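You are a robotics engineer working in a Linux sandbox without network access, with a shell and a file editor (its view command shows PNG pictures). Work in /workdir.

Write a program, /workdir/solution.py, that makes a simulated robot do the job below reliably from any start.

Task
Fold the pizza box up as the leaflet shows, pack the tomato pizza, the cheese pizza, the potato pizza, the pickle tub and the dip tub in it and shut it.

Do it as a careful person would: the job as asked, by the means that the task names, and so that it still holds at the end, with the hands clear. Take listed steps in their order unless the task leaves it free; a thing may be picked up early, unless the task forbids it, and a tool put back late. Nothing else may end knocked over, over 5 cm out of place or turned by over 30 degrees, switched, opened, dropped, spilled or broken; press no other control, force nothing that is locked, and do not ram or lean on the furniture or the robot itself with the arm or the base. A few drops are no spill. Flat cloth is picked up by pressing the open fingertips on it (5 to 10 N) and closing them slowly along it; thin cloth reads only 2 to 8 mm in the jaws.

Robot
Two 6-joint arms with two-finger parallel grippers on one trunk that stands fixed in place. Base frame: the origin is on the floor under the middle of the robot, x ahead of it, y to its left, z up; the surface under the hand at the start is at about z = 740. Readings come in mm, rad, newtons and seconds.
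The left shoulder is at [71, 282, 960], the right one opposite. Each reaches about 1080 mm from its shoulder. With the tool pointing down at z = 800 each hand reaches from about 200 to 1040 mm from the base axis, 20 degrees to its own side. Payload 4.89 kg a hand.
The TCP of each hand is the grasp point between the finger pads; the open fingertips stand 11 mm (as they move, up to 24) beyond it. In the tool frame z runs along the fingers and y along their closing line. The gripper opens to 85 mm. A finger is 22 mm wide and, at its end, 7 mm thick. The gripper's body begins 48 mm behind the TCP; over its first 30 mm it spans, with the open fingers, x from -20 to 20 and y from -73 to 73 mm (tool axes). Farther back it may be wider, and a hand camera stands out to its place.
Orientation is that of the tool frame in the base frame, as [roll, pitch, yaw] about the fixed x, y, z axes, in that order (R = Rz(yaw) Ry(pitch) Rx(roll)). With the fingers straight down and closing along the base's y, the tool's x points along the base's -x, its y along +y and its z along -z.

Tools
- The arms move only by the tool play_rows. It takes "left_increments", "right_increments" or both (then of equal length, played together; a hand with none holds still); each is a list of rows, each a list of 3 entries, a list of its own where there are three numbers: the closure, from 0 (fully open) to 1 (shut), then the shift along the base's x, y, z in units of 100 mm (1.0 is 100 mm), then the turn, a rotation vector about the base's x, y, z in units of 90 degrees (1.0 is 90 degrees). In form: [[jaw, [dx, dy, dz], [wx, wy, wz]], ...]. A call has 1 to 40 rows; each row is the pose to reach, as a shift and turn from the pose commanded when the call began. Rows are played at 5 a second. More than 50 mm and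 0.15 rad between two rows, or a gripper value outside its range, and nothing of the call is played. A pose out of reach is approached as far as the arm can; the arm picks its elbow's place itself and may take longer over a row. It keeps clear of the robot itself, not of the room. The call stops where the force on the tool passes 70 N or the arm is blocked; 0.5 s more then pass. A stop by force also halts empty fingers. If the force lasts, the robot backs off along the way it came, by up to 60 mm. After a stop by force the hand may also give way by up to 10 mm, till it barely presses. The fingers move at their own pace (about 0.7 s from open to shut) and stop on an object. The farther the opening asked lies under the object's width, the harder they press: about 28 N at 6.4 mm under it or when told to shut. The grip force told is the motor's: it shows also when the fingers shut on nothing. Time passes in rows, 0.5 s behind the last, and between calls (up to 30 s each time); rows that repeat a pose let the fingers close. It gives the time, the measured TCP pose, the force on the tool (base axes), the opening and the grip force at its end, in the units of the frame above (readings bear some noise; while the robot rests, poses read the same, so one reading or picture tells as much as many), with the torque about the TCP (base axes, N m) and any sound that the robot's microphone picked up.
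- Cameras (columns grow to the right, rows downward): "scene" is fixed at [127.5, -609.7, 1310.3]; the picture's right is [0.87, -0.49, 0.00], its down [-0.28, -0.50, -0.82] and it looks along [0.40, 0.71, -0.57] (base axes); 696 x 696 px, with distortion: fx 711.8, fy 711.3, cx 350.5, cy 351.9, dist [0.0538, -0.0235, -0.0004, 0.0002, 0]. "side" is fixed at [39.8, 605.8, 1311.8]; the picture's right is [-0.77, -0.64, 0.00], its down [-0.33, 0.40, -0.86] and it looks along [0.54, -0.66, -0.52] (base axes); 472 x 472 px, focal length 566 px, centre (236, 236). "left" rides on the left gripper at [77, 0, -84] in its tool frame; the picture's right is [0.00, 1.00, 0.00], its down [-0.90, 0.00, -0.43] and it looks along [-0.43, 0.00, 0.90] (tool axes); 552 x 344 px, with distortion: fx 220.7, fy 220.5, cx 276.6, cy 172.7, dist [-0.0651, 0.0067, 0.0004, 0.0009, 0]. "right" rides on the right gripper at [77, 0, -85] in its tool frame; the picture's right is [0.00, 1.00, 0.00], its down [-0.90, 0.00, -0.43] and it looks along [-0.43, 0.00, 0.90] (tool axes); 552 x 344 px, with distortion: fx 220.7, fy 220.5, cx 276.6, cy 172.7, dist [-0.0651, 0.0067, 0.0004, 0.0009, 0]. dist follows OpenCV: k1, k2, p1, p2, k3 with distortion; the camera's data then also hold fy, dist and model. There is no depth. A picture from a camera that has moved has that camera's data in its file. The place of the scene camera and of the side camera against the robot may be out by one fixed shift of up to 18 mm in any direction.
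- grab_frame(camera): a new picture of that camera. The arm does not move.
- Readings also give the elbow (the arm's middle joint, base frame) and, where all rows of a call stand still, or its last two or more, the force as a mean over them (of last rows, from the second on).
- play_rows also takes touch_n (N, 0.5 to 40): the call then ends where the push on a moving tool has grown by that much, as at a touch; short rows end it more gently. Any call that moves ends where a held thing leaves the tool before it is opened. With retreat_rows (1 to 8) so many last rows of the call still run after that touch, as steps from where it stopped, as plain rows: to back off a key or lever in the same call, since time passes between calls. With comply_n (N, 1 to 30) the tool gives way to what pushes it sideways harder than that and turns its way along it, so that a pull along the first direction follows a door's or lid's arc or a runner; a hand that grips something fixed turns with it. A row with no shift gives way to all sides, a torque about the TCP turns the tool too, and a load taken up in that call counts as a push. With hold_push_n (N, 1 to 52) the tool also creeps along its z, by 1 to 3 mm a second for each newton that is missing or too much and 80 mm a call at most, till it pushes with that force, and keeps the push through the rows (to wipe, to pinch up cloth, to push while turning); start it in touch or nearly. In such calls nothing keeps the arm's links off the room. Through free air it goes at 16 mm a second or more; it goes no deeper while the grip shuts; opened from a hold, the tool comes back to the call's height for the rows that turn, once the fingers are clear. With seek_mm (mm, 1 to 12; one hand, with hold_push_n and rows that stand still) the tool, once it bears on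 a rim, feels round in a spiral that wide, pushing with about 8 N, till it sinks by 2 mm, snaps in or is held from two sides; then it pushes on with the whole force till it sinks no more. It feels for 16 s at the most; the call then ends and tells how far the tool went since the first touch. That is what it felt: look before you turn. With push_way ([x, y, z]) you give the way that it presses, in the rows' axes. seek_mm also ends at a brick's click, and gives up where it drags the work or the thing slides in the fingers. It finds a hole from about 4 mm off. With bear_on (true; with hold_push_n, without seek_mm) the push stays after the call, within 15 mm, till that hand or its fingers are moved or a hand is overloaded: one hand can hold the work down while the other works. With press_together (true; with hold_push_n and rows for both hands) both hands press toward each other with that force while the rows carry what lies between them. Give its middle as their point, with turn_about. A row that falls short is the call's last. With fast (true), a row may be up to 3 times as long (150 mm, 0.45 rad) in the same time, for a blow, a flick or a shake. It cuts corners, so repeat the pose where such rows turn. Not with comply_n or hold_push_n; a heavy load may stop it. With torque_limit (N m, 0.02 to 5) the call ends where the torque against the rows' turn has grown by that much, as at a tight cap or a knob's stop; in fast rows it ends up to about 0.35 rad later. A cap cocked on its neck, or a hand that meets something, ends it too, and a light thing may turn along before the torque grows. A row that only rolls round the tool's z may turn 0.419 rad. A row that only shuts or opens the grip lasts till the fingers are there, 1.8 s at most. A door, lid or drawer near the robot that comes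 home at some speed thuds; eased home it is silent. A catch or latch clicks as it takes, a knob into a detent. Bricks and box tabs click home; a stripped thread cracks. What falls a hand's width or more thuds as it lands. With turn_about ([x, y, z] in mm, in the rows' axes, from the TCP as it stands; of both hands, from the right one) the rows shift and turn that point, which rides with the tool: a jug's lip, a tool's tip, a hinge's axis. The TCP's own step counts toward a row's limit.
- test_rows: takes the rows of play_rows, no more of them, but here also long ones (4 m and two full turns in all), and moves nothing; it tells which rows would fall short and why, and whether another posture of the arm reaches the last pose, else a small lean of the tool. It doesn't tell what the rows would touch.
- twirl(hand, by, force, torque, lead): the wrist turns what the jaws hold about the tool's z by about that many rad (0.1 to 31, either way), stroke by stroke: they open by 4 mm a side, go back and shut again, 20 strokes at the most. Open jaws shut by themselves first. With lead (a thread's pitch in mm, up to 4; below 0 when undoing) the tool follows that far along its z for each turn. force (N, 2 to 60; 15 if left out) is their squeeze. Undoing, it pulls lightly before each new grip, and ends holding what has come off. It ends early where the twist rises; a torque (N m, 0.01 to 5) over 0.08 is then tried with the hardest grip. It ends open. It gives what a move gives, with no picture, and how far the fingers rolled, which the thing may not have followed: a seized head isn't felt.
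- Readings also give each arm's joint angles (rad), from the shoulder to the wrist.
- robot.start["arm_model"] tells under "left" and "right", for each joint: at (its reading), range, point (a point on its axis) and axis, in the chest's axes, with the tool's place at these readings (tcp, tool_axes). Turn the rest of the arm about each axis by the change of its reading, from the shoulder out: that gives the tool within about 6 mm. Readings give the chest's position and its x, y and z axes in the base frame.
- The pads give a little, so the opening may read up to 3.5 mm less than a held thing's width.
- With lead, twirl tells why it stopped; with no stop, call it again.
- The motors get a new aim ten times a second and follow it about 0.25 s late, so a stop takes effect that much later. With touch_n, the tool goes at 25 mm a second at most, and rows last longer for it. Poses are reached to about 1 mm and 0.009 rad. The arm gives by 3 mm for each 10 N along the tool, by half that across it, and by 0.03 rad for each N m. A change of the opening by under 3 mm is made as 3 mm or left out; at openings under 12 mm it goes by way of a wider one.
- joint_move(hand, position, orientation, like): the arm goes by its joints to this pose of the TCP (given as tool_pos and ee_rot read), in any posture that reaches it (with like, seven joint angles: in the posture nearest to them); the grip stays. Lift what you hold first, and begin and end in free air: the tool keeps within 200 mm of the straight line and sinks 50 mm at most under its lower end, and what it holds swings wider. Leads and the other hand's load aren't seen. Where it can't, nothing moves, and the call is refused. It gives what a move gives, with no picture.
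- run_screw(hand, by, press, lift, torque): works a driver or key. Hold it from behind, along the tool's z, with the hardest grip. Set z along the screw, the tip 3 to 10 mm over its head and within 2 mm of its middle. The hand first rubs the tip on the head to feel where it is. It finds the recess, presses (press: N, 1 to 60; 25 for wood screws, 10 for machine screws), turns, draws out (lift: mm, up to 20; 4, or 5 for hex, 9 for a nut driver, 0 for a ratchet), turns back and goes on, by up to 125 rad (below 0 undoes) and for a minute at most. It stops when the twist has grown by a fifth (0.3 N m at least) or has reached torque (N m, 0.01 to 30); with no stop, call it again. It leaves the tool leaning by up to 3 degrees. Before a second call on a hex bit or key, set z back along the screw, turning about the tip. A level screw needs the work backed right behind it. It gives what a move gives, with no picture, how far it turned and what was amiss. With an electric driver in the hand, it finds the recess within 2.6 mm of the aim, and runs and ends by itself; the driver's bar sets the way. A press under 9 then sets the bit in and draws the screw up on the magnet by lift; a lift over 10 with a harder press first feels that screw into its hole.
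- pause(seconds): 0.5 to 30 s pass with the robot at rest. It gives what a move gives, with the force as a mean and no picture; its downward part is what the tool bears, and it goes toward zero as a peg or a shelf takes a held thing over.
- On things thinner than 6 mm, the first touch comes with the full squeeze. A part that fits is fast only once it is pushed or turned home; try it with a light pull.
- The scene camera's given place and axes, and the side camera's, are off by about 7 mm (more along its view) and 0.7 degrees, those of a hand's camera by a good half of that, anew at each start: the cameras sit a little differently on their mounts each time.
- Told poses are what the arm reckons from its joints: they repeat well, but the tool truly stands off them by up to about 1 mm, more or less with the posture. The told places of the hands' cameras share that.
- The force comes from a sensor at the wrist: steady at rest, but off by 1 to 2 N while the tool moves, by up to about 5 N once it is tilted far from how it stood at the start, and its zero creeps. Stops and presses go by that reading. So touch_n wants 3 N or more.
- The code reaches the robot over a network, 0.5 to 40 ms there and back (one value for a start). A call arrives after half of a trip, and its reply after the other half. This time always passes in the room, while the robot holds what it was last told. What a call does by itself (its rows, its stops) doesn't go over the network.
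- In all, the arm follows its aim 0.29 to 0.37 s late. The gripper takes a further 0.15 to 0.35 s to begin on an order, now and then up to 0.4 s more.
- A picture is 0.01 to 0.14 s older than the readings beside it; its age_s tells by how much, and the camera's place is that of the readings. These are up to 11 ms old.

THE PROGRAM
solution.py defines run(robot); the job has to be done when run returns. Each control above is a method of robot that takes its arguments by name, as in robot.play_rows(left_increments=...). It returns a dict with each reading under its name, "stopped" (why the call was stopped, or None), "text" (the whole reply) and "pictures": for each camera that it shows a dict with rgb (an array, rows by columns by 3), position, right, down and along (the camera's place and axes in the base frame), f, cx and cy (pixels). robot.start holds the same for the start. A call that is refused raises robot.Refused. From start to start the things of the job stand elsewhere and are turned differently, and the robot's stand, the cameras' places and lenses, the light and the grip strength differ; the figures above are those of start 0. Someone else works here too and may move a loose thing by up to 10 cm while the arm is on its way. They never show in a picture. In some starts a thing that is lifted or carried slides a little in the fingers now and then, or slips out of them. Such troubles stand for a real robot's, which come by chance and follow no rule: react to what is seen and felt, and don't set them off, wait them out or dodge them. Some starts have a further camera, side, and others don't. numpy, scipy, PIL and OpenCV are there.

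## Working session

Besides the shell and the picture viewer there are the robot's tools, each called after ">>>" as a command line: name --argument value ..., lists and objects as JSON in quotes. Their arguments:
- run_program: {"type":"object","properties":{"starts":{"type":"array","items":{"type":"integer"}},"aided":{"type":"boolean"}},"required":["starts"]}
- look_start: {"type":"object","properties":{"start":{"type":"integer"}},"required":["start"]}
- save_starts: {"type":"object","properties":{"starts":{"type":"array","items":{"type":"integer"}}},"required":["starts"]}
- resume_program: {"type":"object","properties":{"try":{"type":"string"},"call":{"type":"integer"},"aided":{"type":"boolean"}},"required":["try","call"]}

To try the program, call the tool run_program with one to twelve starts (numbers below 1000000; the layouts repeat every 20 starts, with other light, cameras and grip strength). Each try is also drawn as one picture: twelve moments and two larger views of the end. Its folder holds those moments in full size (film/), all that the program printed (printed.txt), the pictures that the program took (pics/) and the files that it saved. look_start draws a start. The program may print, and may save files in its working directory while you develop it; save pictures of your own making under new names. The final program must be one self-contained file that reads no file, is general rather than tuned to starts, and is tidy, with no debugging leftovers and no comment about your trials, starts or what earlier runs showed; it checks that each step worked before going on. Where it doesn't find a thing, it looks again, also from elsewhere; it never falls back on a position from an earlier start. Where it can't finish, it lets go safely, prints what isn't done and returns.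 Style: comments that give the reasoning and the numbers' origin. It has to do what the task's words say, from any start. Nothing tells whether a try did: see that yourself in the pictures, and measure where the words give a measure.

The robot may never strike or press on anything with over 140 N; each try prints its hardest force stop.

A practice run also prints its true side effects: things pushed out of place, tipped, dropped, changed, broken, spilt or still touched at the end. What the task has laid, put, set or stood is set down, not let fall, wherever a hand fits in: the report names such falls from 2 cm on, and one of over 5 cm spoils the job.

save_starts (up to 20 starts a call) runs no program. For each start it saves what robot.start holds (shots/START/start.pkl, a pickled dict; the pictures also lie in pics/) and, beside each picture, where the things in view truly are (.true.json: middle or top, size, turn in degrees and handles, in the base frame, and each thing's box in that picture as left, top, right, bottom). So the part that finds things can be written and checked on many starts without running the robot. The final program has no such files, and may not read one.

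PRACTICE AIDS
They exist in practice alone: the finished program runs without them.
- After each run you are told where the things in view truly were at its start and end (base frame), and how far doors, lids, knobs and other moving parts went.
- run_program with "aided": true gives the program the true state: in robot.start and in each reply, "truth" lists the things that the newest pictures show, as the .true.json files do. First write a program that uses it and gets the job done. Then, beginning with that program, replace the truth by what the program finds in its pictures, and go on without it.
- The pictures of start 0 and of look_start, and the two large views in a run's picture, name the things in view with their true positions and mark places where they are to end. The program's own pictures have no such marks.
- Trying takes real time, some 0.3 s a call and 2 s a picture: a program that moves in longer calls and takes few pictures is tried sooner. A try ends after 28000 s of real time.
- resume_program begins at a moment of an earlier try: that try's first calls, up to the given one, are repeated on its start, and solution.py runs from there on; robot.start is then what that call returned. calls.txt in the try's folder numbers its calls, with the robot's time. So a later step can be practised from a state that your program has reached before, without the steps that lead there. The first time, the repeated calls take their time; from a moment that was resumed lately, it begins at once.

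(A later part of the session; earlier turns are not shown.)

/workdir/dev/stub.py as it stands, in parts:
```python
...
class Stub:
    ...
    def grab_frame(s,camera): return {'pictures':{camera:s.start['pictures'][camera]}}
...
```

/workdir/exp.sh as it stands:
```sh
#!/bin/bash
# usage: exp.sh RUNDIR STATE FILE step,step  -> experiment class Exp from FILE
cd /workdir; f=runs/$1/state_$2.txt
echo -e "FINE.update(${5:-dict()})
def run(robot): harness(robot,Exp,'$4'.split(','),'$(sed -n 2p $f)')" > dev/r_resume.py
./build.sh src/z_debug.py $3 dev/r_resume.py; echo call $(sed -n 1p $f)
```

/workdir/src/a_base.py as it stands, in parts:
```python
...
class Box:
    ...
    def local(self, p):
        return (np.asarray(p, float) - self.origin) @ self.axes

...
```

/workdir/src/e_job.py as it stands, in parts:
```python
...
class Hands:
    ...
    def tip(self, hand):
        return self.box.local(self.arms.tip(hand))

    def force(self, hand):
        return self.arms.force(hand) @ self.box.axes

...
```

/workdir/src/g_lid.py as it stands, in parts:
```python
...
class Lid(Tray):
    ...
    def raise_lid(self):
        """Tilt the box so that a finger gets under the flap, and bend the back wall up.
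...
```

>>> resume_program --try "079_start31" --call 126 --aided true

```text
start 31: the program ran to its end; ended at 250 s after 40 calls; force stops 0; side effects: pz box front is still touched; pz box inner is still touched; picture: runs/080_start31/film.png
truly, at the start (base frame, mm): pizza box middle [424.0, 160.0, 741.0], turned 7.0 degrees; tomato pizza middle [699.0, 132.0, 750.0], turned 115.0 degrees; pizza box inside top [423.0, 161.0, 743.0], turned 7.0 degrees; cheese pizza middle [646.0, 26.0, 750.0], turned -10.0 degrees; potato pizza middle [597.0, -68.0, 750.0], turned -82.0 degrees; pickle tub middle [720.0, 227.0, 750.0], turned 50.0 degrees; dip tub middle [650.0, -208.0, 750.0], turned -101.0 degrees; pizza box right back ear middle [520.0, 288.0, 741.0], turned to 0.0 degrees (shut 90.0, open 0.0); small croquette middle [470.0, -365.0, 759.0], turned -90.0 degrees; pizza box right lid wing middle [496.0, 401.0, 741.0], turned to 0.0 degrees (shut 90.0, open 0.0); pizza box right side middle [534.0, 173.0, 741.0], turned to -0.0 degrees (shut 90.0, open 0.0); chicken bite middle [392.0, -360.0, 758.0], turned -90.0 degrees; cheese potato price card middle [782.0, 518.0, 781.0], turned -90.0 degrees; pizza box inner wall middle [445.0, -11.0, 741.0], turned to 0.0 degrees (shut 90.0, open 0.0); pizza box back wall middle [409.0, 275.0, 741.0], turned to -0.0 degrees (shut 90.0, open 0.0); pizza box wall top middle [441.0, 17.0, 741.0], turned to 0.0 degrees (shut 90.0, open 0.0)
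truly, at the end (base frame, mm): pizza box middle [424.0, 160.0, 742.0], turned -5.0 degrees; tomato pizza middle [699.0, 132.0, 750.0], turned 115.0 degrees; pizza box inside top [424.0, 162.0, 743.0], turned -5.0 degrees; cheese pizza middle [646.0, 26.0, 750.0], turned -10.0 degrees; potato pizza middle [597.0, -68.0, 750.0], turned -82.0 degrees; pickle tub middle [720.0, 227.0, 750.0], turned 50.0 degrees; dip tub middle [650.0, -208.0, 750.0], turned -101.0 degrees; pizza box wall top middle [416.0, 72.0, 791.0], turned to 89.8 degrees (shut 90.0, open 0.0); pizza box inner wall middle [416.0, 75.0, 766.0], turned to 90.8 degrees (shut 90.0, open 0.0); pizza box front wall middle [415.0, 69.0, 766.0], turned to 89.7 degrees (shut 90.0, open 0.0); pizza box left front ear middle [359.0, 77.0, 766.0], turned to 89.6 degrees (shut 90.0, open 0.0); pizza box left side middle [338.0, 168.0, 766.0], turned to 90.0 degrees (shut 90.0, open 0.0); pizza box right side middle [510.0, 152.0, 766.0], turned to 90.0 degrees (shut 90.0, open 0.0); pizza box left back ear middle [374.0, 255.0, 766.0], turned to 86.8 degrees (shut 90.0, open 0.0); pizza box right back ear middle [491.0, 244.0, 766.0], turned to 86.4 degrees (shut 90.0, open 0.0); pizza box back wall middle [435.0, 276.0, 743.0], turned to 2.7 degrees (shut 90.0, open 0.0)
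truly, parts that move: pizza box right back ear turns from 90 (shut) to 0 (open) degrees: 0 at the start, -71 to 86.6 on the way, 86.4 at the end; pizza box right lid wing turns from 90 (shut) to 0 (open) degrees: 0 at the start, 0 to 0 on the way, 0 at the end; pizza box right side turns from 90 (shut) to 0 (open) degrees: -0 at the start, -0 to 158.5 on the way, 90 at the end; pizza box inner wall turns from 90 (shut) to 0 (open) degrees: 0 at the start, 0 to 109 on the way, 90.8 at the end; pizza box back wall turns from 90 (shut) to 0 (open) degrees: -0 at the start, -0 to 2.7 on the way, 2.7 at the end; pizza box wall top turns from 90 (shut) to 0 (open) degrees: 0 at the start, 0 to 97.4 on the way, 89.8 at the end; pizza box left side turns from 90 (shut) to 0 (open) degrees: -0 at the start, -0 to 158 on the way, 90 at the end; pizza box front wall turns from 90 (shut) to 0 (open) degrees: -0 at the start, -0.1 to 90.6 on the way, 89.7 at the end
flat w9.6 pizza box[0 1 2]0 front wal[  0 -91  26]89.7
17 w9.6 pizza box[ 1 -4 29]16 front wal[  0 -99  27]89.5 lid flap[  0 322  97]0.0
17 swivelled w9.6 pizza box[ 1 -4 28]16 front wal[  0 -99  27]89.5 lid flap[  2 322  97]0.0
21 w9.6 pizza box[ 0 -6 35]20 front wal[   1 -101   27]89.5 lid flap[ -1 314 126]0.0
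25 w9.6 pizza box[ 0 -8 41]24 front wal[   1 -103   27]89.5 lid flap[ -1 305 155]0.0
29 w9.6 pizza box[  0 -12  48]28 front wal[   0 -105   27]89.5 lid flap[  0 293 183]0.0
0 w9.6 pizza box[0 0 2]0 front wal[  1 -92  26]89.7 back wall[  0 116   3]2.7
ALL DONE 166 calls
```

```bash
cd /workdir
cat > dev/x_tilt.py <<'E'
class Exp(Closing):
    def rep(s,tag):
        T={}
        for c in ('left','right','scene','side'):
            try: s.spy.grab_frame(camera=c); T.update(s.spy.T)
            except Exception: pass
        print(tag,np.round(s.tip(s.lid)).astype(int),np.round(s.force(s.lid)).astype(int),' '.join('%s%s%s'%(k[:9],np.round(s.box.local(T[k]['centre'])).astype(int),T[k].get('now',T[k].get('tilt',''))) for k in ('pizza box','lid','lid flap') if k in T))
    def t(s):
        mv=s.arms.move; n=[0]
        def move(*a,**k):
            r=mv(*a,**k); n[0]+=1
            if 6<=n[0]<=11: s.rep(n[0])
            if n[0]==11: s.L(s.arms.reply['text']); s.arms.move=mv; raise KeyError
            return r
        s.arms.move=move
        try: s.raise_lid()
        except KeyError: pass
E
./exp.sh 079_start31 raise_lid dev/x_tilt.py t
```

```text
1935 solution.py
call 126
```

>>> resume_program --try "079_start31" --call 126 --aided true

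```text
start 31: the program ran to its end; ended at 252 s after 35 calls; force stops 0; side effects: pz box front is still touched; pz box inner is still touched; picture: runs/081_start31/film.png
truly, at the start (base frame, mm): pizza box middle [424.0, 160.0, 741.0], turned 7.0 degrees; tomato pizza middle [699.0, 132.0, 750.0], turned 115.0 degrees; pizza box inside top [423.0, 161.0, 743.0], turned 7.0 degrees; cheese pizza middle [646.0, 26.0, 750.0], turned -10.0 degrees; potato pizza middle [597.0, -68.0, 750.0], turned -82.0 degrees; pickle tub middle [720.0, 227.0, 750.0], turned 50.0 degrees; dip tub middle [650.0, -208.0, 750.0], turned -101.0 degrees; pizza box right back ear middle [520.0, 288.0, 741.0], turned to 0.0 degrees (shut 90.0, open 0.0); small croquette middle [470.0, -365.0, 759.0], turned -90.0 degrees; pizza box right lid wing middle [496.0, 401.0, 741.0], turned to 0.0 degrees (shut 90.0, open 0.0); pizza box right side middle [534.0, 173.0, 741.0], turned to -0.0 degrees (shut 90.0, open 0.0); chicken bite middle [392.0, -360.0, 758.0], turned -90.0 degrees; cheese potato price card middle [782.0, 518.0, 781.0], turned -90.0 degrees; pizza box inner wall middle [445.0, -11.0, 741.0], turned to 0.0 degrees (shut 90.0, open 0.0); pizza box back wall middle [409.0, 275.0, 741.0], turned to -0.0 degrees (shut 90.0, open 0.0); pizza box wall top middle [441.0, 17.0, 741.0], turned to 0.0 degrees (shut 90.0, open 0.0)
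truly, at the end (base frame, mm): pizza box middle [424.0, 161.0, 742.0], turned -5.0 degrees; tomato pizza middle [699.0, 132.0, 750.0], turned 115.0 degrees; pizza box inside top [424.0, 163.0, 744.0], turned -5.0 degrees; cheese pizza middle [646.0, 26.0, 750.0], turned -10.0 degrees; potato pizza middle [597.0, -68.0, 750.0], turned -82.0 degrees; pickle tub middle [720.0, 227.0, 750.0], turned 50.0 degrees; dip tub middle [650.0, -208.0, 750.0], turned -101.0 degrees; pizza box wall top middle [416.0, 73.0, 791.0], turned to 89.8 degrees (shut 90.0, open 0.0); pizza box inner wall middle [416.0, 76.0, 766.0], turned to 90.8 degrees (shut 90.0, open 0.0); pizza box front wall middle [415.0, 69.0, 766.0], turned to 90.0 degrees (shut 90.0, open 0.0); pizza box left front ear middle [359.0, 78.0, 766.0], turned to 89.6 degrees (shut 90.0, open 0.0); pizza box left side middle [337.0, 168.0, 767.0], turned to 89.9 degrees (shut 90.0, open 0.0); pizza box right side middle [510.0, 153.0, 767.0], turned to 90.0 degrees (shut 90.0, open 0.0); pizza box left back ear middle [373.0, 255.0, 767.0], turned to 86.9 degrees (shut 90.0, open 0.0); pizza box right back ear middle [490.0, 245.0, 767.0], turned to 86.4 degrees (shut 90.0, open 0.0); pizza box back wall middle [434.0, 277.0, 742.0], turned to -2.0 degrees (shut 90.0, open 0.0)
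truly, parts that move: pizza box right back ear turns from 90 (shut) to 0 (open) degrees: 0 at the start, 0 to 86.4 on the way, 86.4 at the end; pizza box right lid wing turns from 90 (shut) to 0 (open) degrees: 0 at the start, -0.4 to 0 on the way, -0.4 at the end; pizza box right side turns from 90 (shut) to 0 (open) degrees: -0 at the start, -0 to 90 on the way, 90 at the end; pizza box inner wall turns from 90 (shut) to 0 (open) degrees: 0 at the start, 0 to 90.8 on the way, 90.8 at the end; pizza box back wall turns from 90 (shut) to 0 (open) degrees: -0 at the start, -16.3 to 0.5 on the way, -2 at the end; pizza box wall top turns from 90 (shut) to 0 (open) degrees: 0 at the start, 0 to 90.1 on the way, 89.8 at the end; pizza box left back ear turns from 90 (shut) to 0 (open) degrees: 86.9 at the start, 86.9 to 86.9 on the way, 86.9 at the end; pizza box left side turns from 90 (shut) to 0 (open) degrees: 90 at the start, 89.9 to 90 on the way, 89.9 at the end
6 [  0 329 241] [ 0 -1  0] pizza box[ 1 -4 27]15
7 [  0 329 241] [ 0 -1 -1] pizza box[ 3 -4 27]16
8 [  0 380  53] [-1  0  2] pizza box[ 2 -4 27]16 lid[  3 217  32]-10.5 lid flap[  4 322  10]0.0
9 [  0 338  45] [0 1 2] pizza box[ 2 -4 27]16 lid[  3 217  32]-10.5 lid flap[  4 322  10]0.0
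10 [  0 334  58] [0 1 0] pizza box[0 1 2]0 lid[  1 228   2]1.8 lid flap[  2 334   2]0.0
11 [  0  66 228] [0 1 0] pizza box[0 1 2]0
ALL DONE 161 calls
```

```bash
cd /workdir && ls && ls src dev && wc -l src/*.py
```

```text
__pycache__
build.sh
dev
drop.sh
exp.sh
fresh.sh
lg.sh
pics
resume.sh
runs
shots
sl.sh
solution.py
src
start0
dev:
ana.py
drops.txt
e1.py
e2.py
e3.py
e4.py
e5.py
e_grip.py
e_grip2.py
e_grip3.py
e_tilt.py
ed.py
keep
layout.py
lib0.py
lib1.py
r_fresh.py
r_items.py
r_resume.py
r_tray.py
steps1.py
steps2.py
steps3.py
steps4.py
stub.py
stub_patch.py
t_cal.py
t_cal2.py
t_dip.py
t_dip2.py
t_face.py
t_face2.py
t_fall.py
t_find.py
t_hover.py
t_in2.py
t_inbox.py
t_items.py
t_items2.py
t_lit.py
t_mix.py
t_name.py
t_room.py
t_route.py
vis.py
x_drop.py
x_drop2.py
x_tilt.py
x_tmp.py
x_tuck.py

src:
a_base.py
b_vision.py
c_food.py
d_arms.py
e_job.py
f_tray.py
g_lid.py
h_pack.py
i_close.py
j_run.py
z_debug.py
  154 src/a_base.py
  220 src/b_vision.py
  144 src/c_food.py
   87 src/d_arms.py
  196 src/e_job.py
  299 src/f_tray.py
  223 src/g_lid.py
  365 src/h_pack.py
  105 src/i_close.py
   23 src/j_run.py
  100 src/z_debug.py
 1916 total
```

```bash
cd /workdir && cat src/a_base.py src/d_arms.py src/e_job.py
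```

```text
"""Fold a pizza box from its flat blank, pack three pizzas and two tubs, and shut it.

Units are mm, newtons, seconds and degrees.  Most places are given in the box frame: its origin is
on the table under the middle of the base panel, y points to the lid, x to the side wall that is
nearer to the robot, z up.  The hand on the side of the front wall is the "front hand", the other
the "lid hand".  Everything is found with the two hand cameras, which first correct their own
mounting errors on the blank.
"""
import cv2
import numpy as np
from scipy.optimize import least_squares
from scipy.spatial.transform import Rotation

X, Y, Z = np.eye(3)
HANDS = ("left", "right")
TABLE = 740.0


class Trouble(Exception):
    """A step did not work."""


def sind(a):
    return np.sin(np.radians(a))


def cosd(a):
    return np.cos(np.radians(a))


def unit(v):
    v = np.asarray(v, float)
    return v / np.linalg.norm(v, axis=-1, keepdims=True)


def turn(axis, angle):
    return Rotation.from_rotvec(unit(axis) * np.radians(angle)).as_matrix()


def wrap(angle):
    return (angle + 180) % 360 - 180


# ------------------------------------------------------------------ the blank

CARD = 3.0  # thickness; the creases pivot in its middle
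SIDE_HINGE, SIDE_EDGE, EAR_HINGE = 86.4, 136.0, 88.3
FRONT_HINGE, TOP_HINGE, INNER_HINGE, FRONT_EDGE = -91.6, -140.5, -147.4, -194.6
BACK_HINGE, LID_HINGE, FLAP_HINGE, FLAP_EDGE = 91.7, 140.7, 313.5, 354.0
WING_HINGE, WING_EDGE = 82.0, 123.2
NEAR, FAR = 1, -1  # sign of box x


def panel_table():
    """name: (parent, a point of the crease, way out from the crease, outline), all lying flat.

    The outlines were measured in rectified pictures of the blank.
    """
    def strip(y0, w0, y1, w1):
        return [(-w0, y0), (w0, y0), (w1, y1), (-w1, y1)]

    panels = {
        "base": (None, None, None, strip(FRONT_HINGE, SIDE_HINGE, BACK_HINGE, SIDE_HINGE)),
        "front": ("base", FRONT_HINGE * Y, -Y, strip(FRONT_HINGE, 87.5, TOP_HINGE, 87.5)),
        "top": ("front", TOP_HINGE * Y, -Y, strip(TOP_HINGE, 84.5, INNER_HINGE, 84.5)),
        "inner": ("top", INNER_HINGE * Y, -Y, strip(INNER_HINGE, 84, FRONT_EDGE, 82)),
        "back": ("base", BACK_HINGE * Y, Y, strip(BACK_HINGE, 87.5, LID_HINGE, 87.5)),
        "lid": ("back", LID_HINGE * Y, Y, strip(LID_HINGE, WING_HINGE, FLAP_HINGE, WING_HINGE)),
        "flap": ("lid", FLAP_HINGE * Y, Y, strip(FLAP_HINGE, 77, FLAP_EDGE, 65)),
    }
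    for s in (NEAR, FAR):
        def own(points):
            return [(s * x, y) for x, y in points]

        panels["side", s] = ("base", s * SIDE_HINGE * X, s * X, own(
            [(SIDE_HINGE, -EAR_HINGE), (SIDE_EDGE, -EAR_HINGE), (SIDE_EDGE, EAR_HINGE),
             (SIDE_HINGE, EAR_HINGE)]))
        for t, end in ((-1, 149.0), (1, 144.0)):
            panels["ear", s, t] = (("side", s), t * EAR_HINGE * Y, t * Y, own(
                [(90, t * EAR_HINGE), (134, t * EAR_HINGE), (134, t * (end - 19.5)),
                 (125, t * end), (90, t * end)]))
        panels["wing", s] = ("lid", s * WING_HINGE * X, s * X, own(
            [(WING_HINGE, 147), (91, 150), (99, 155), (107, 163), (114, 172.5), (WING_EDGE, 191),
             (WING_EDGE, 291.5), (WING_HINGE, 307)]))
        panels["tab", s] = ("inner", FRONT_EDGE * Y, -Y, own(
            [(30, FRONT_EDGE), (66, FRONT_EDGE), (65, FRONT_EDGE - 2.6), (31, FRONT_EDGE - 2.6)]))
    return panels


PANELS = panel_table()


def panel_frames(folds):
    """Each panel's rigid move (R, t) from lying flat, for the crease angles in folds."""
    frames = {}
    for name, (parent, point, out, _) in PANELS.items():
        R, t = frames.get(parent, (np.eye(3), np.zeros(3)))
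        if folds.get(name):
            Q, pivot = turn(np.cross(out, Z), folds[name]), point + Z * CARD / 2
            R, t = R @ Q, R @ (pivot - Q @ pivot) + t
        frames[name] = R, t
    return frames


def rim_points(outline, spacing=6.0):
    """Points along an outline, kept off its corners, and the outline's direction at each."""
    corners = np.array([(x, y, 0.0) for x, y in outline])
    points, ways = [], []
    for a, b in zip(corners, np.roll(corners, -1, axis=0)):
        n = int(np.linalg.norm(b - a) / spacing)
        for share in (np.arange(n) + 1) / (n + 1):
            points.append(a + share * (b - a))
            ways.append(unit(b - a))
    return corners, np.array(points), np.array(ways)


RIMS = {name: rim_points(panel[3]) for name, panel in PANELS.items()}


def reach(opening):
    """How far the fingertips stand beyond the TCP: 11 mm open, 24 mm shut."""
    return float(np.interp(opening, [0, 20, 42.5, 65, 85], [23.9, 23.9, 22.3, 17.8, 10.7]))


def tool_axes(along, camera):
    """The tool's axes with the fingers along `along` and the camera on the side `camera`."""
    z = unit(along)
    x = unit(camera - z * np.dot(camera, z))
    return np.c_[x, np.cross(z, x), z]


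class Box:
    """The box frame.  The blank is symmetric, so with the lid on the left the frame is mirrored."""

    def __init__(self, x, y, yaw, mirror=None):
        self.place = np.array([x, y, yaw], float)
        self.mirror = cosd(yaw) > 0 if mirror is None else mirror
        self.origin = np.array([x, y, TABLE])
        self.axes = turn(Z, yaw) * [-1 if self.mirror else 1, 1, 1]

    def at(self, place):
        return Box(*place, mirror=self.mirror)

    def world(self, p):
        return np.asarray(p, float) @ self.axes.T + self.origin

    def local(self, p):
        return (np.asarray(p, float) - self.origin) @ self.axes

    def pose(self, tip, along=-Z, camera=X, opening=0.0, asked=None):
        """(TCP, axes, opening asked) that puts the middle between the fingertips at `tip`."""
        R = tool_axes(self.axes @ along, self.axes @ camera)
        return self.world(tip) - R[:, 2] * reach(opening), R, opening if asked is None else asked


# ------------------------------------------------------------------ moving the arms

SAME = (None, None, None)  # a waypoint that repeats the one before it: 0.2 s of waiting


class Arms:
    """Turns waypoints (TCP, axes, opening; None keeps the last value) into rows."""

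    def __init__(self, robot):
        self.robot, self.reply, self.aim, self.clicks = robot, robot.start, {}, 0
        for hand in HANDS:
            opening = self.opening(hand)
            self.aim[hand] = (None, None, 0.0 if opening < 12 else min(opening, 85.0))
            self.sync(hand)

    def measured(self, hand):
        axes = Rotation.from_euler("xyz", self.reply[hand + "_ee_rot"]).as_matrix()
        return np.array(self.reply[hand + "_tool_pos"], float), axes

    def opening(self, hand):
        return self.reply[hand + "_width"]

    def force(self, hand):
        return np.array(self.reply[hand + "_ft_force"], float)

    def tip(self, hand):
        position, axes = self.measured(hand)
        return position + axes[:, 2] * reach(self.opening(hand))

    def sync(self, hand):
        """Rows count from the pose last commanded; after a stop, that is where the hand is."""
        self.aim[hand] = (*self.measured(hand), self.aim[hand][2])

    def rows(self, paths, step, swing):
        """Poses for each hand, at most `step` mm and `swing` degrees apart."""
        rows = {hand: [self.aim[hand]] for hand in paths}
        for k in range(max(map(len, paths.values()))):
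            legs = {}
            for hand, path in paths.items():
                old = rows[hand][-1]
                way = tuple(path[k]) + SAME if k < len(path) else SAME
                p, R, w = (b if a is None else a for a, b in zip(way, old))
                legs[hand] = old, p - old[0], Rotation.from_matrix(R @ old[1].T).as_rotvec(), w - old[2]
            count = int(np.ceil(max(max(np.linalg.norm(dp) / step, np.degrees(np.linalg.norm(dr)) / swing)
                                    for _, dp, dr, _ in legs.values()))) or 1
            for hand, ((p, R, w), dp, dr, dw) in legs.items():
                rows[hand] += [(p + u * dp, Rotation.from_rotvec(u * dr).as_matrix() @ R, w + u * dw)
                               for u in (np.arange(count) + 1) / count]
        return {hand: poses[1:] for hand, poses in rows.items()}

    def increments(self, rows):
        return {hand + "_increments": [
            [float(np.clip(1 - w / 85, 0, 1)), ((p - self.aim[hand][0]) / 100).tolist(),
             (Rotation.from_matrix(R @ self.aim[hand][1].T).as_rotvec() / (np.pi / 2)).tolist()]
            for p, R, w in poses] for hand, poses in rows.items()}

    def move(self, paths, step=45.0, swing=8.0, **options):
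        """Play the paths together.  Returns "touch" or "lost" if that ended them, else None."""
        rows = self.rows(paths, step, swing)
        for first in range(0, len(next(iter(rows.values()))), 40):
            part = {hand: poses[first:first + 40] for hand, poses in rows.items()}
            try:
                self.reply = self.robot.play_rows(**self.increments(part), **options)
            except self.robot.Refused as refusal:
                raise Trouble(f"a move was refused: {refusal}")
            self.aim.update({hand: poses[-1] for hand, poses in part.items()})
            self.clicks += self.reply["text"].count("click")
            stopped = self.reply["stopped"] or ""
            short = "out of reach" in self.reply["text"]
            if stopped or short or "hold_push_n" in options:
                for hand in paths:
                    self.sync(hand)
            if "as much" in stopped:
                return "touch"
            if "held thing" in stopped:
                return "lost"
            if stopped or short:
                raise Trouble(f"a move stopped: {stopped or 'out of reach'}")
        return None

    def go(self, hand, *path, **options):
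        return self.move({hand: path}, **options)

    def pause(self, seconds):
        self.reply = self.robot.pause(seconds=seconds)


# ------------------------------------------------------------------ the job

DOWN = tool_axes(-Z, -X)  # fingers down, camera on the robot's side


def side_of(hand):
    return 1 if hand == "left" else -1


def other(hand):
    return HANDS[1 - HANDS.index(hand)]


def nearer_hand(place):
    return "left" if place[1] > 0 else "right"


def apart(a, b):
    return np.linalg.norm(a[:2] - b[:2])


class Hands:
    """What both hands do again and again: look, hold the box, let go."""

    def __init__(self, robot):
        self.robot, self.arms = robot, Arms(robot)
        self.mounts = {hand: np.zeros(6) for hand in HANDS}
        self.box, self.home, self.folds = None, None, {}
        self.front = self.lid = self.worker = self.holder = None
        self.hold_push, self.hold_spot, self.hold_zero = 0.0, np.zeros(3), np.zeros(3)
        self.clamped, self.clamp_height = False, 0.0
        self.food, self.fell, self.packed, self.load = {}, {}, [], None

    def view(self, hand):
        return View(self.robot.grab_frame(camera=hand)["pictures"][hand], hand, self.mounts[hand])

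    def end(self, hand):
        """The sign of box y at this hand's end of the box."""
        return 1 if hand == self.lid else -1

    def tip(self, hand):
        return self.box.local(self.arms.tip(hand))

    def force(self, hand):
        return self.arms.force(hand) @ self.box.axes

    def find_blank(self):
        """Search the table from above; if the blank is not there, from two other places."""
        for x, y in ((430, 190), (560, 190), (430, 380)):
            self.arms.move({h: [(np.array([x, side_of(h) * y, TABLE + 330]), DOWN, 85.0)] for h in HANDS})
            views = [self.view(hand) for hand in HANDS]
            # It is 550 mm long, so it lies roughly along the table's edge, either way round.
            fits = []
            for yaw in (0, 180):
                box = search_box(views, Box(x + 50, 0, yaw), {}, 260, 48, 20)
                fits.append(Fit(views, search_box(views, box, {}, 24, 5, 8), {}, mounts=True))
            fit = max(fits, key=Fit.support)
            count, share = fit.support()
            if count > 120 and share > 0.7:
                self.box = fit.box
                self.front, self.lid = HANDS[::-1] if fit.box.mirror else HANDS
                return views
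        raise Trouble("the blank was not found")

    def survey(self):
        """Find the blank, then calibrate both cameras on it.

        Seen with the tool turned a quarter either way, a camera's shift on its mount moves the
        blank in opposite ways, which tells it apart from the blank's own place.
        """
        views = self.find_blank()
        for camera, x, inset, z in ((1, 0, 0, 220), (0, 30, 10, 140), (-1, 0, -45, 200)):
            self.arms.move({hand: [self.box.pose(
                (x, 95 + self.end(hand) * (175 - inset), z),
                camera=camera * self.end(hand) * Y if camera else X, opening=85.0)] for hand in HANDS})
            views += [self.view(hand) for hand in HANDS]
        fit = Fit(views, self.box, {}, mounts=True)
        if fit.support()[1] < 0.75:
            raise Trouble("the pictures of the blank do not agree")
        self.box, self.mounts = fit.box, fit.mounts

    def raised(self, hand, height):
        """The waypoint straight above the hand at which its fingertips are at least that high."""
        p, R, opening = self.arms.aim[hand]
        return (p + Z * max(0.0, TABLE + height - p[2] - R[2, 2] * reach(opening)),)

    def see(self, views, guesses=({},), free=None, **options):
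        """Place the box in the pictures; of several guesses at its creases, keep the best."""
        box = self.box
        for _ in range(2):
            fit = max((Fit(views, box, {**self.folds, **guess}, free, **options) for guess in guesses),
                      key=Fit.score)
            count, share = fit.support()
            if count >= 35 and share > 0.6:
                self.box, self.folds = fit.box, fit.folds
                return fit
            # Someone may have moved it by up to 100 mm.
            box = search_box(views, self.box, {**self.folds, **guesses[0]}, 110, 20, 10)
        raise Trouble("the box was not recognised")

    def look(self, hand, spots, guesses=({},), free=None, camera=X, **options):
        """Look down on the box from a spot (box frame); if that fails, also from the next one."""
        views = []
        for spot in spots:
            self.arms.go(hand, self.raised(hand, spot[2] - 90), self.box.pose(spot, camera=camera, opening=85.0))
            self.arms.sync(hand)
            views.append(self.view(hand))
            try:
                fit = self.see(views, guesses, free, **options)
            except Trouble:
                continue
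            if self.holder and apart(self.tip(self.holder), self.hold_spot) > 30:
                raise Trouble("the box is no longer where it is held")
            return fit
        raise Trouble("the box was not recognised")

    def withdraw(self, hand, height=200, opening=0.0):
        """Up and back to the hand's own end of the box, out of the other hand's way."""
        self.arms.go(hand, self.raised(hand, 100),
                     self.box.pose((0, 60 + self.end(hand) * 270, height), asked=opening))

    def hold(self, hand, y=20, tilt=30, push=45):
        """Press the base onto the table with shut fingers, leaning away from the other hand."""
        if self.holder == hand:
            return
        was = self.holder
        self.release()
        if was:
            self.withdraw(was)
        t = self.end(hand)
        along = np.array([0, -t * sind(tilt), -cosd(tilt)])
        self.arms.go(hand, self.raised(hand, 110), self.box.pose((0, t * y, 100), along),
                     self.box.pose((0, t * y, 8), along))
        self.holder, self.hold_push, self.hold_spot, self.hold_zero = hand, push, t * y * Y, self.force(hand)
        self.bear([SAME] * 6)
        if (self.force(hand) - self.hold_zero)[2] < 0.6 * push or abs(self.tip(hand)[2] - 6) > 6:
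            raise Trouble("the base is not held")

    def bear(self, path):
        self.arms.go(self.holder, *path, step=3, hold_push_n=self.hold_push, bear_on=True,
                     push_way=[0, 0, -1])

    def brace(self, force):
        """Let the holder push the base sideways against a load to come.

        The arm is far softer (0.35 mm a newton) than the table's grip on the card, so without
        this the table would carry all of the load, and the card would creep.
        """
        for _ in range(2):
            lacking = (force + self.force(self.holder) - self.hold_zero) * [1, 1, 0]
            if np.linalg.norm(lacking) < 3:
                return
            self.bear([(self.arms.aim[self.holder][0] + self.box.axes @ lacking * 0.35,), SAME])

    def release(self):
        if self.clamped:
            self.clamped = False
            self.arms.go(self.front, (None, None, 32.0), SAME, SAME, self.raised(self.front, 75))
        if self.holder:
            self.brace(np.zeros(3))  # a braced finger would drag the box as it lifts
            hand, self.holder = self.holder, None
            self.arms.go(hand, (self.arms.aim[hand][0] + 40 * Z,))
            self.arms.sync(hand)

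    def let_go(self):
        """After trouble: open on any card, back off along the fingers, and rise."""
        holder, self.holder, self.clamped = self.holder, None, False
        for hand in (self.lid or "right", self.front or "left"):
            try:
                self.arms.sync(hand)
                p, R, opening = self.arms.aim[hand]
                if hand != holder and self.arms.opening(hand) < 15:
                    self.arms.go(hand, (p, R, self.arms.opening(hand) + 15), SAME, SAME)
                self.arms.go(hand, (p - 45 * R[:, 2],))
                # Fingers that a force stop has halted stay limp till they are opened.
                self.arms.go(hand, self.raised(hand, 230), (None, None, 85.0))
                self.arms.sync(hand)
                if self.box:
                    self.withdraw(hand, 280, 85.0)
            except Trouble as trouble:
                print(f"The {hand} hand did not get clear: {trouble}.")

    def until(self, what, done, act, tries=4):
        """Act till the check says done; after trouble, let go and look anew."""
        for attempt in range(tries + 1):
            try:
                if done():
                    return
                if attempt < tries:
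                    act(attempt)
            except Trouble as trouble:
                print(f"While trying to {what}: {trouble}.")
                self.let_go()
        raise Trouble(f"could not {what}")
```

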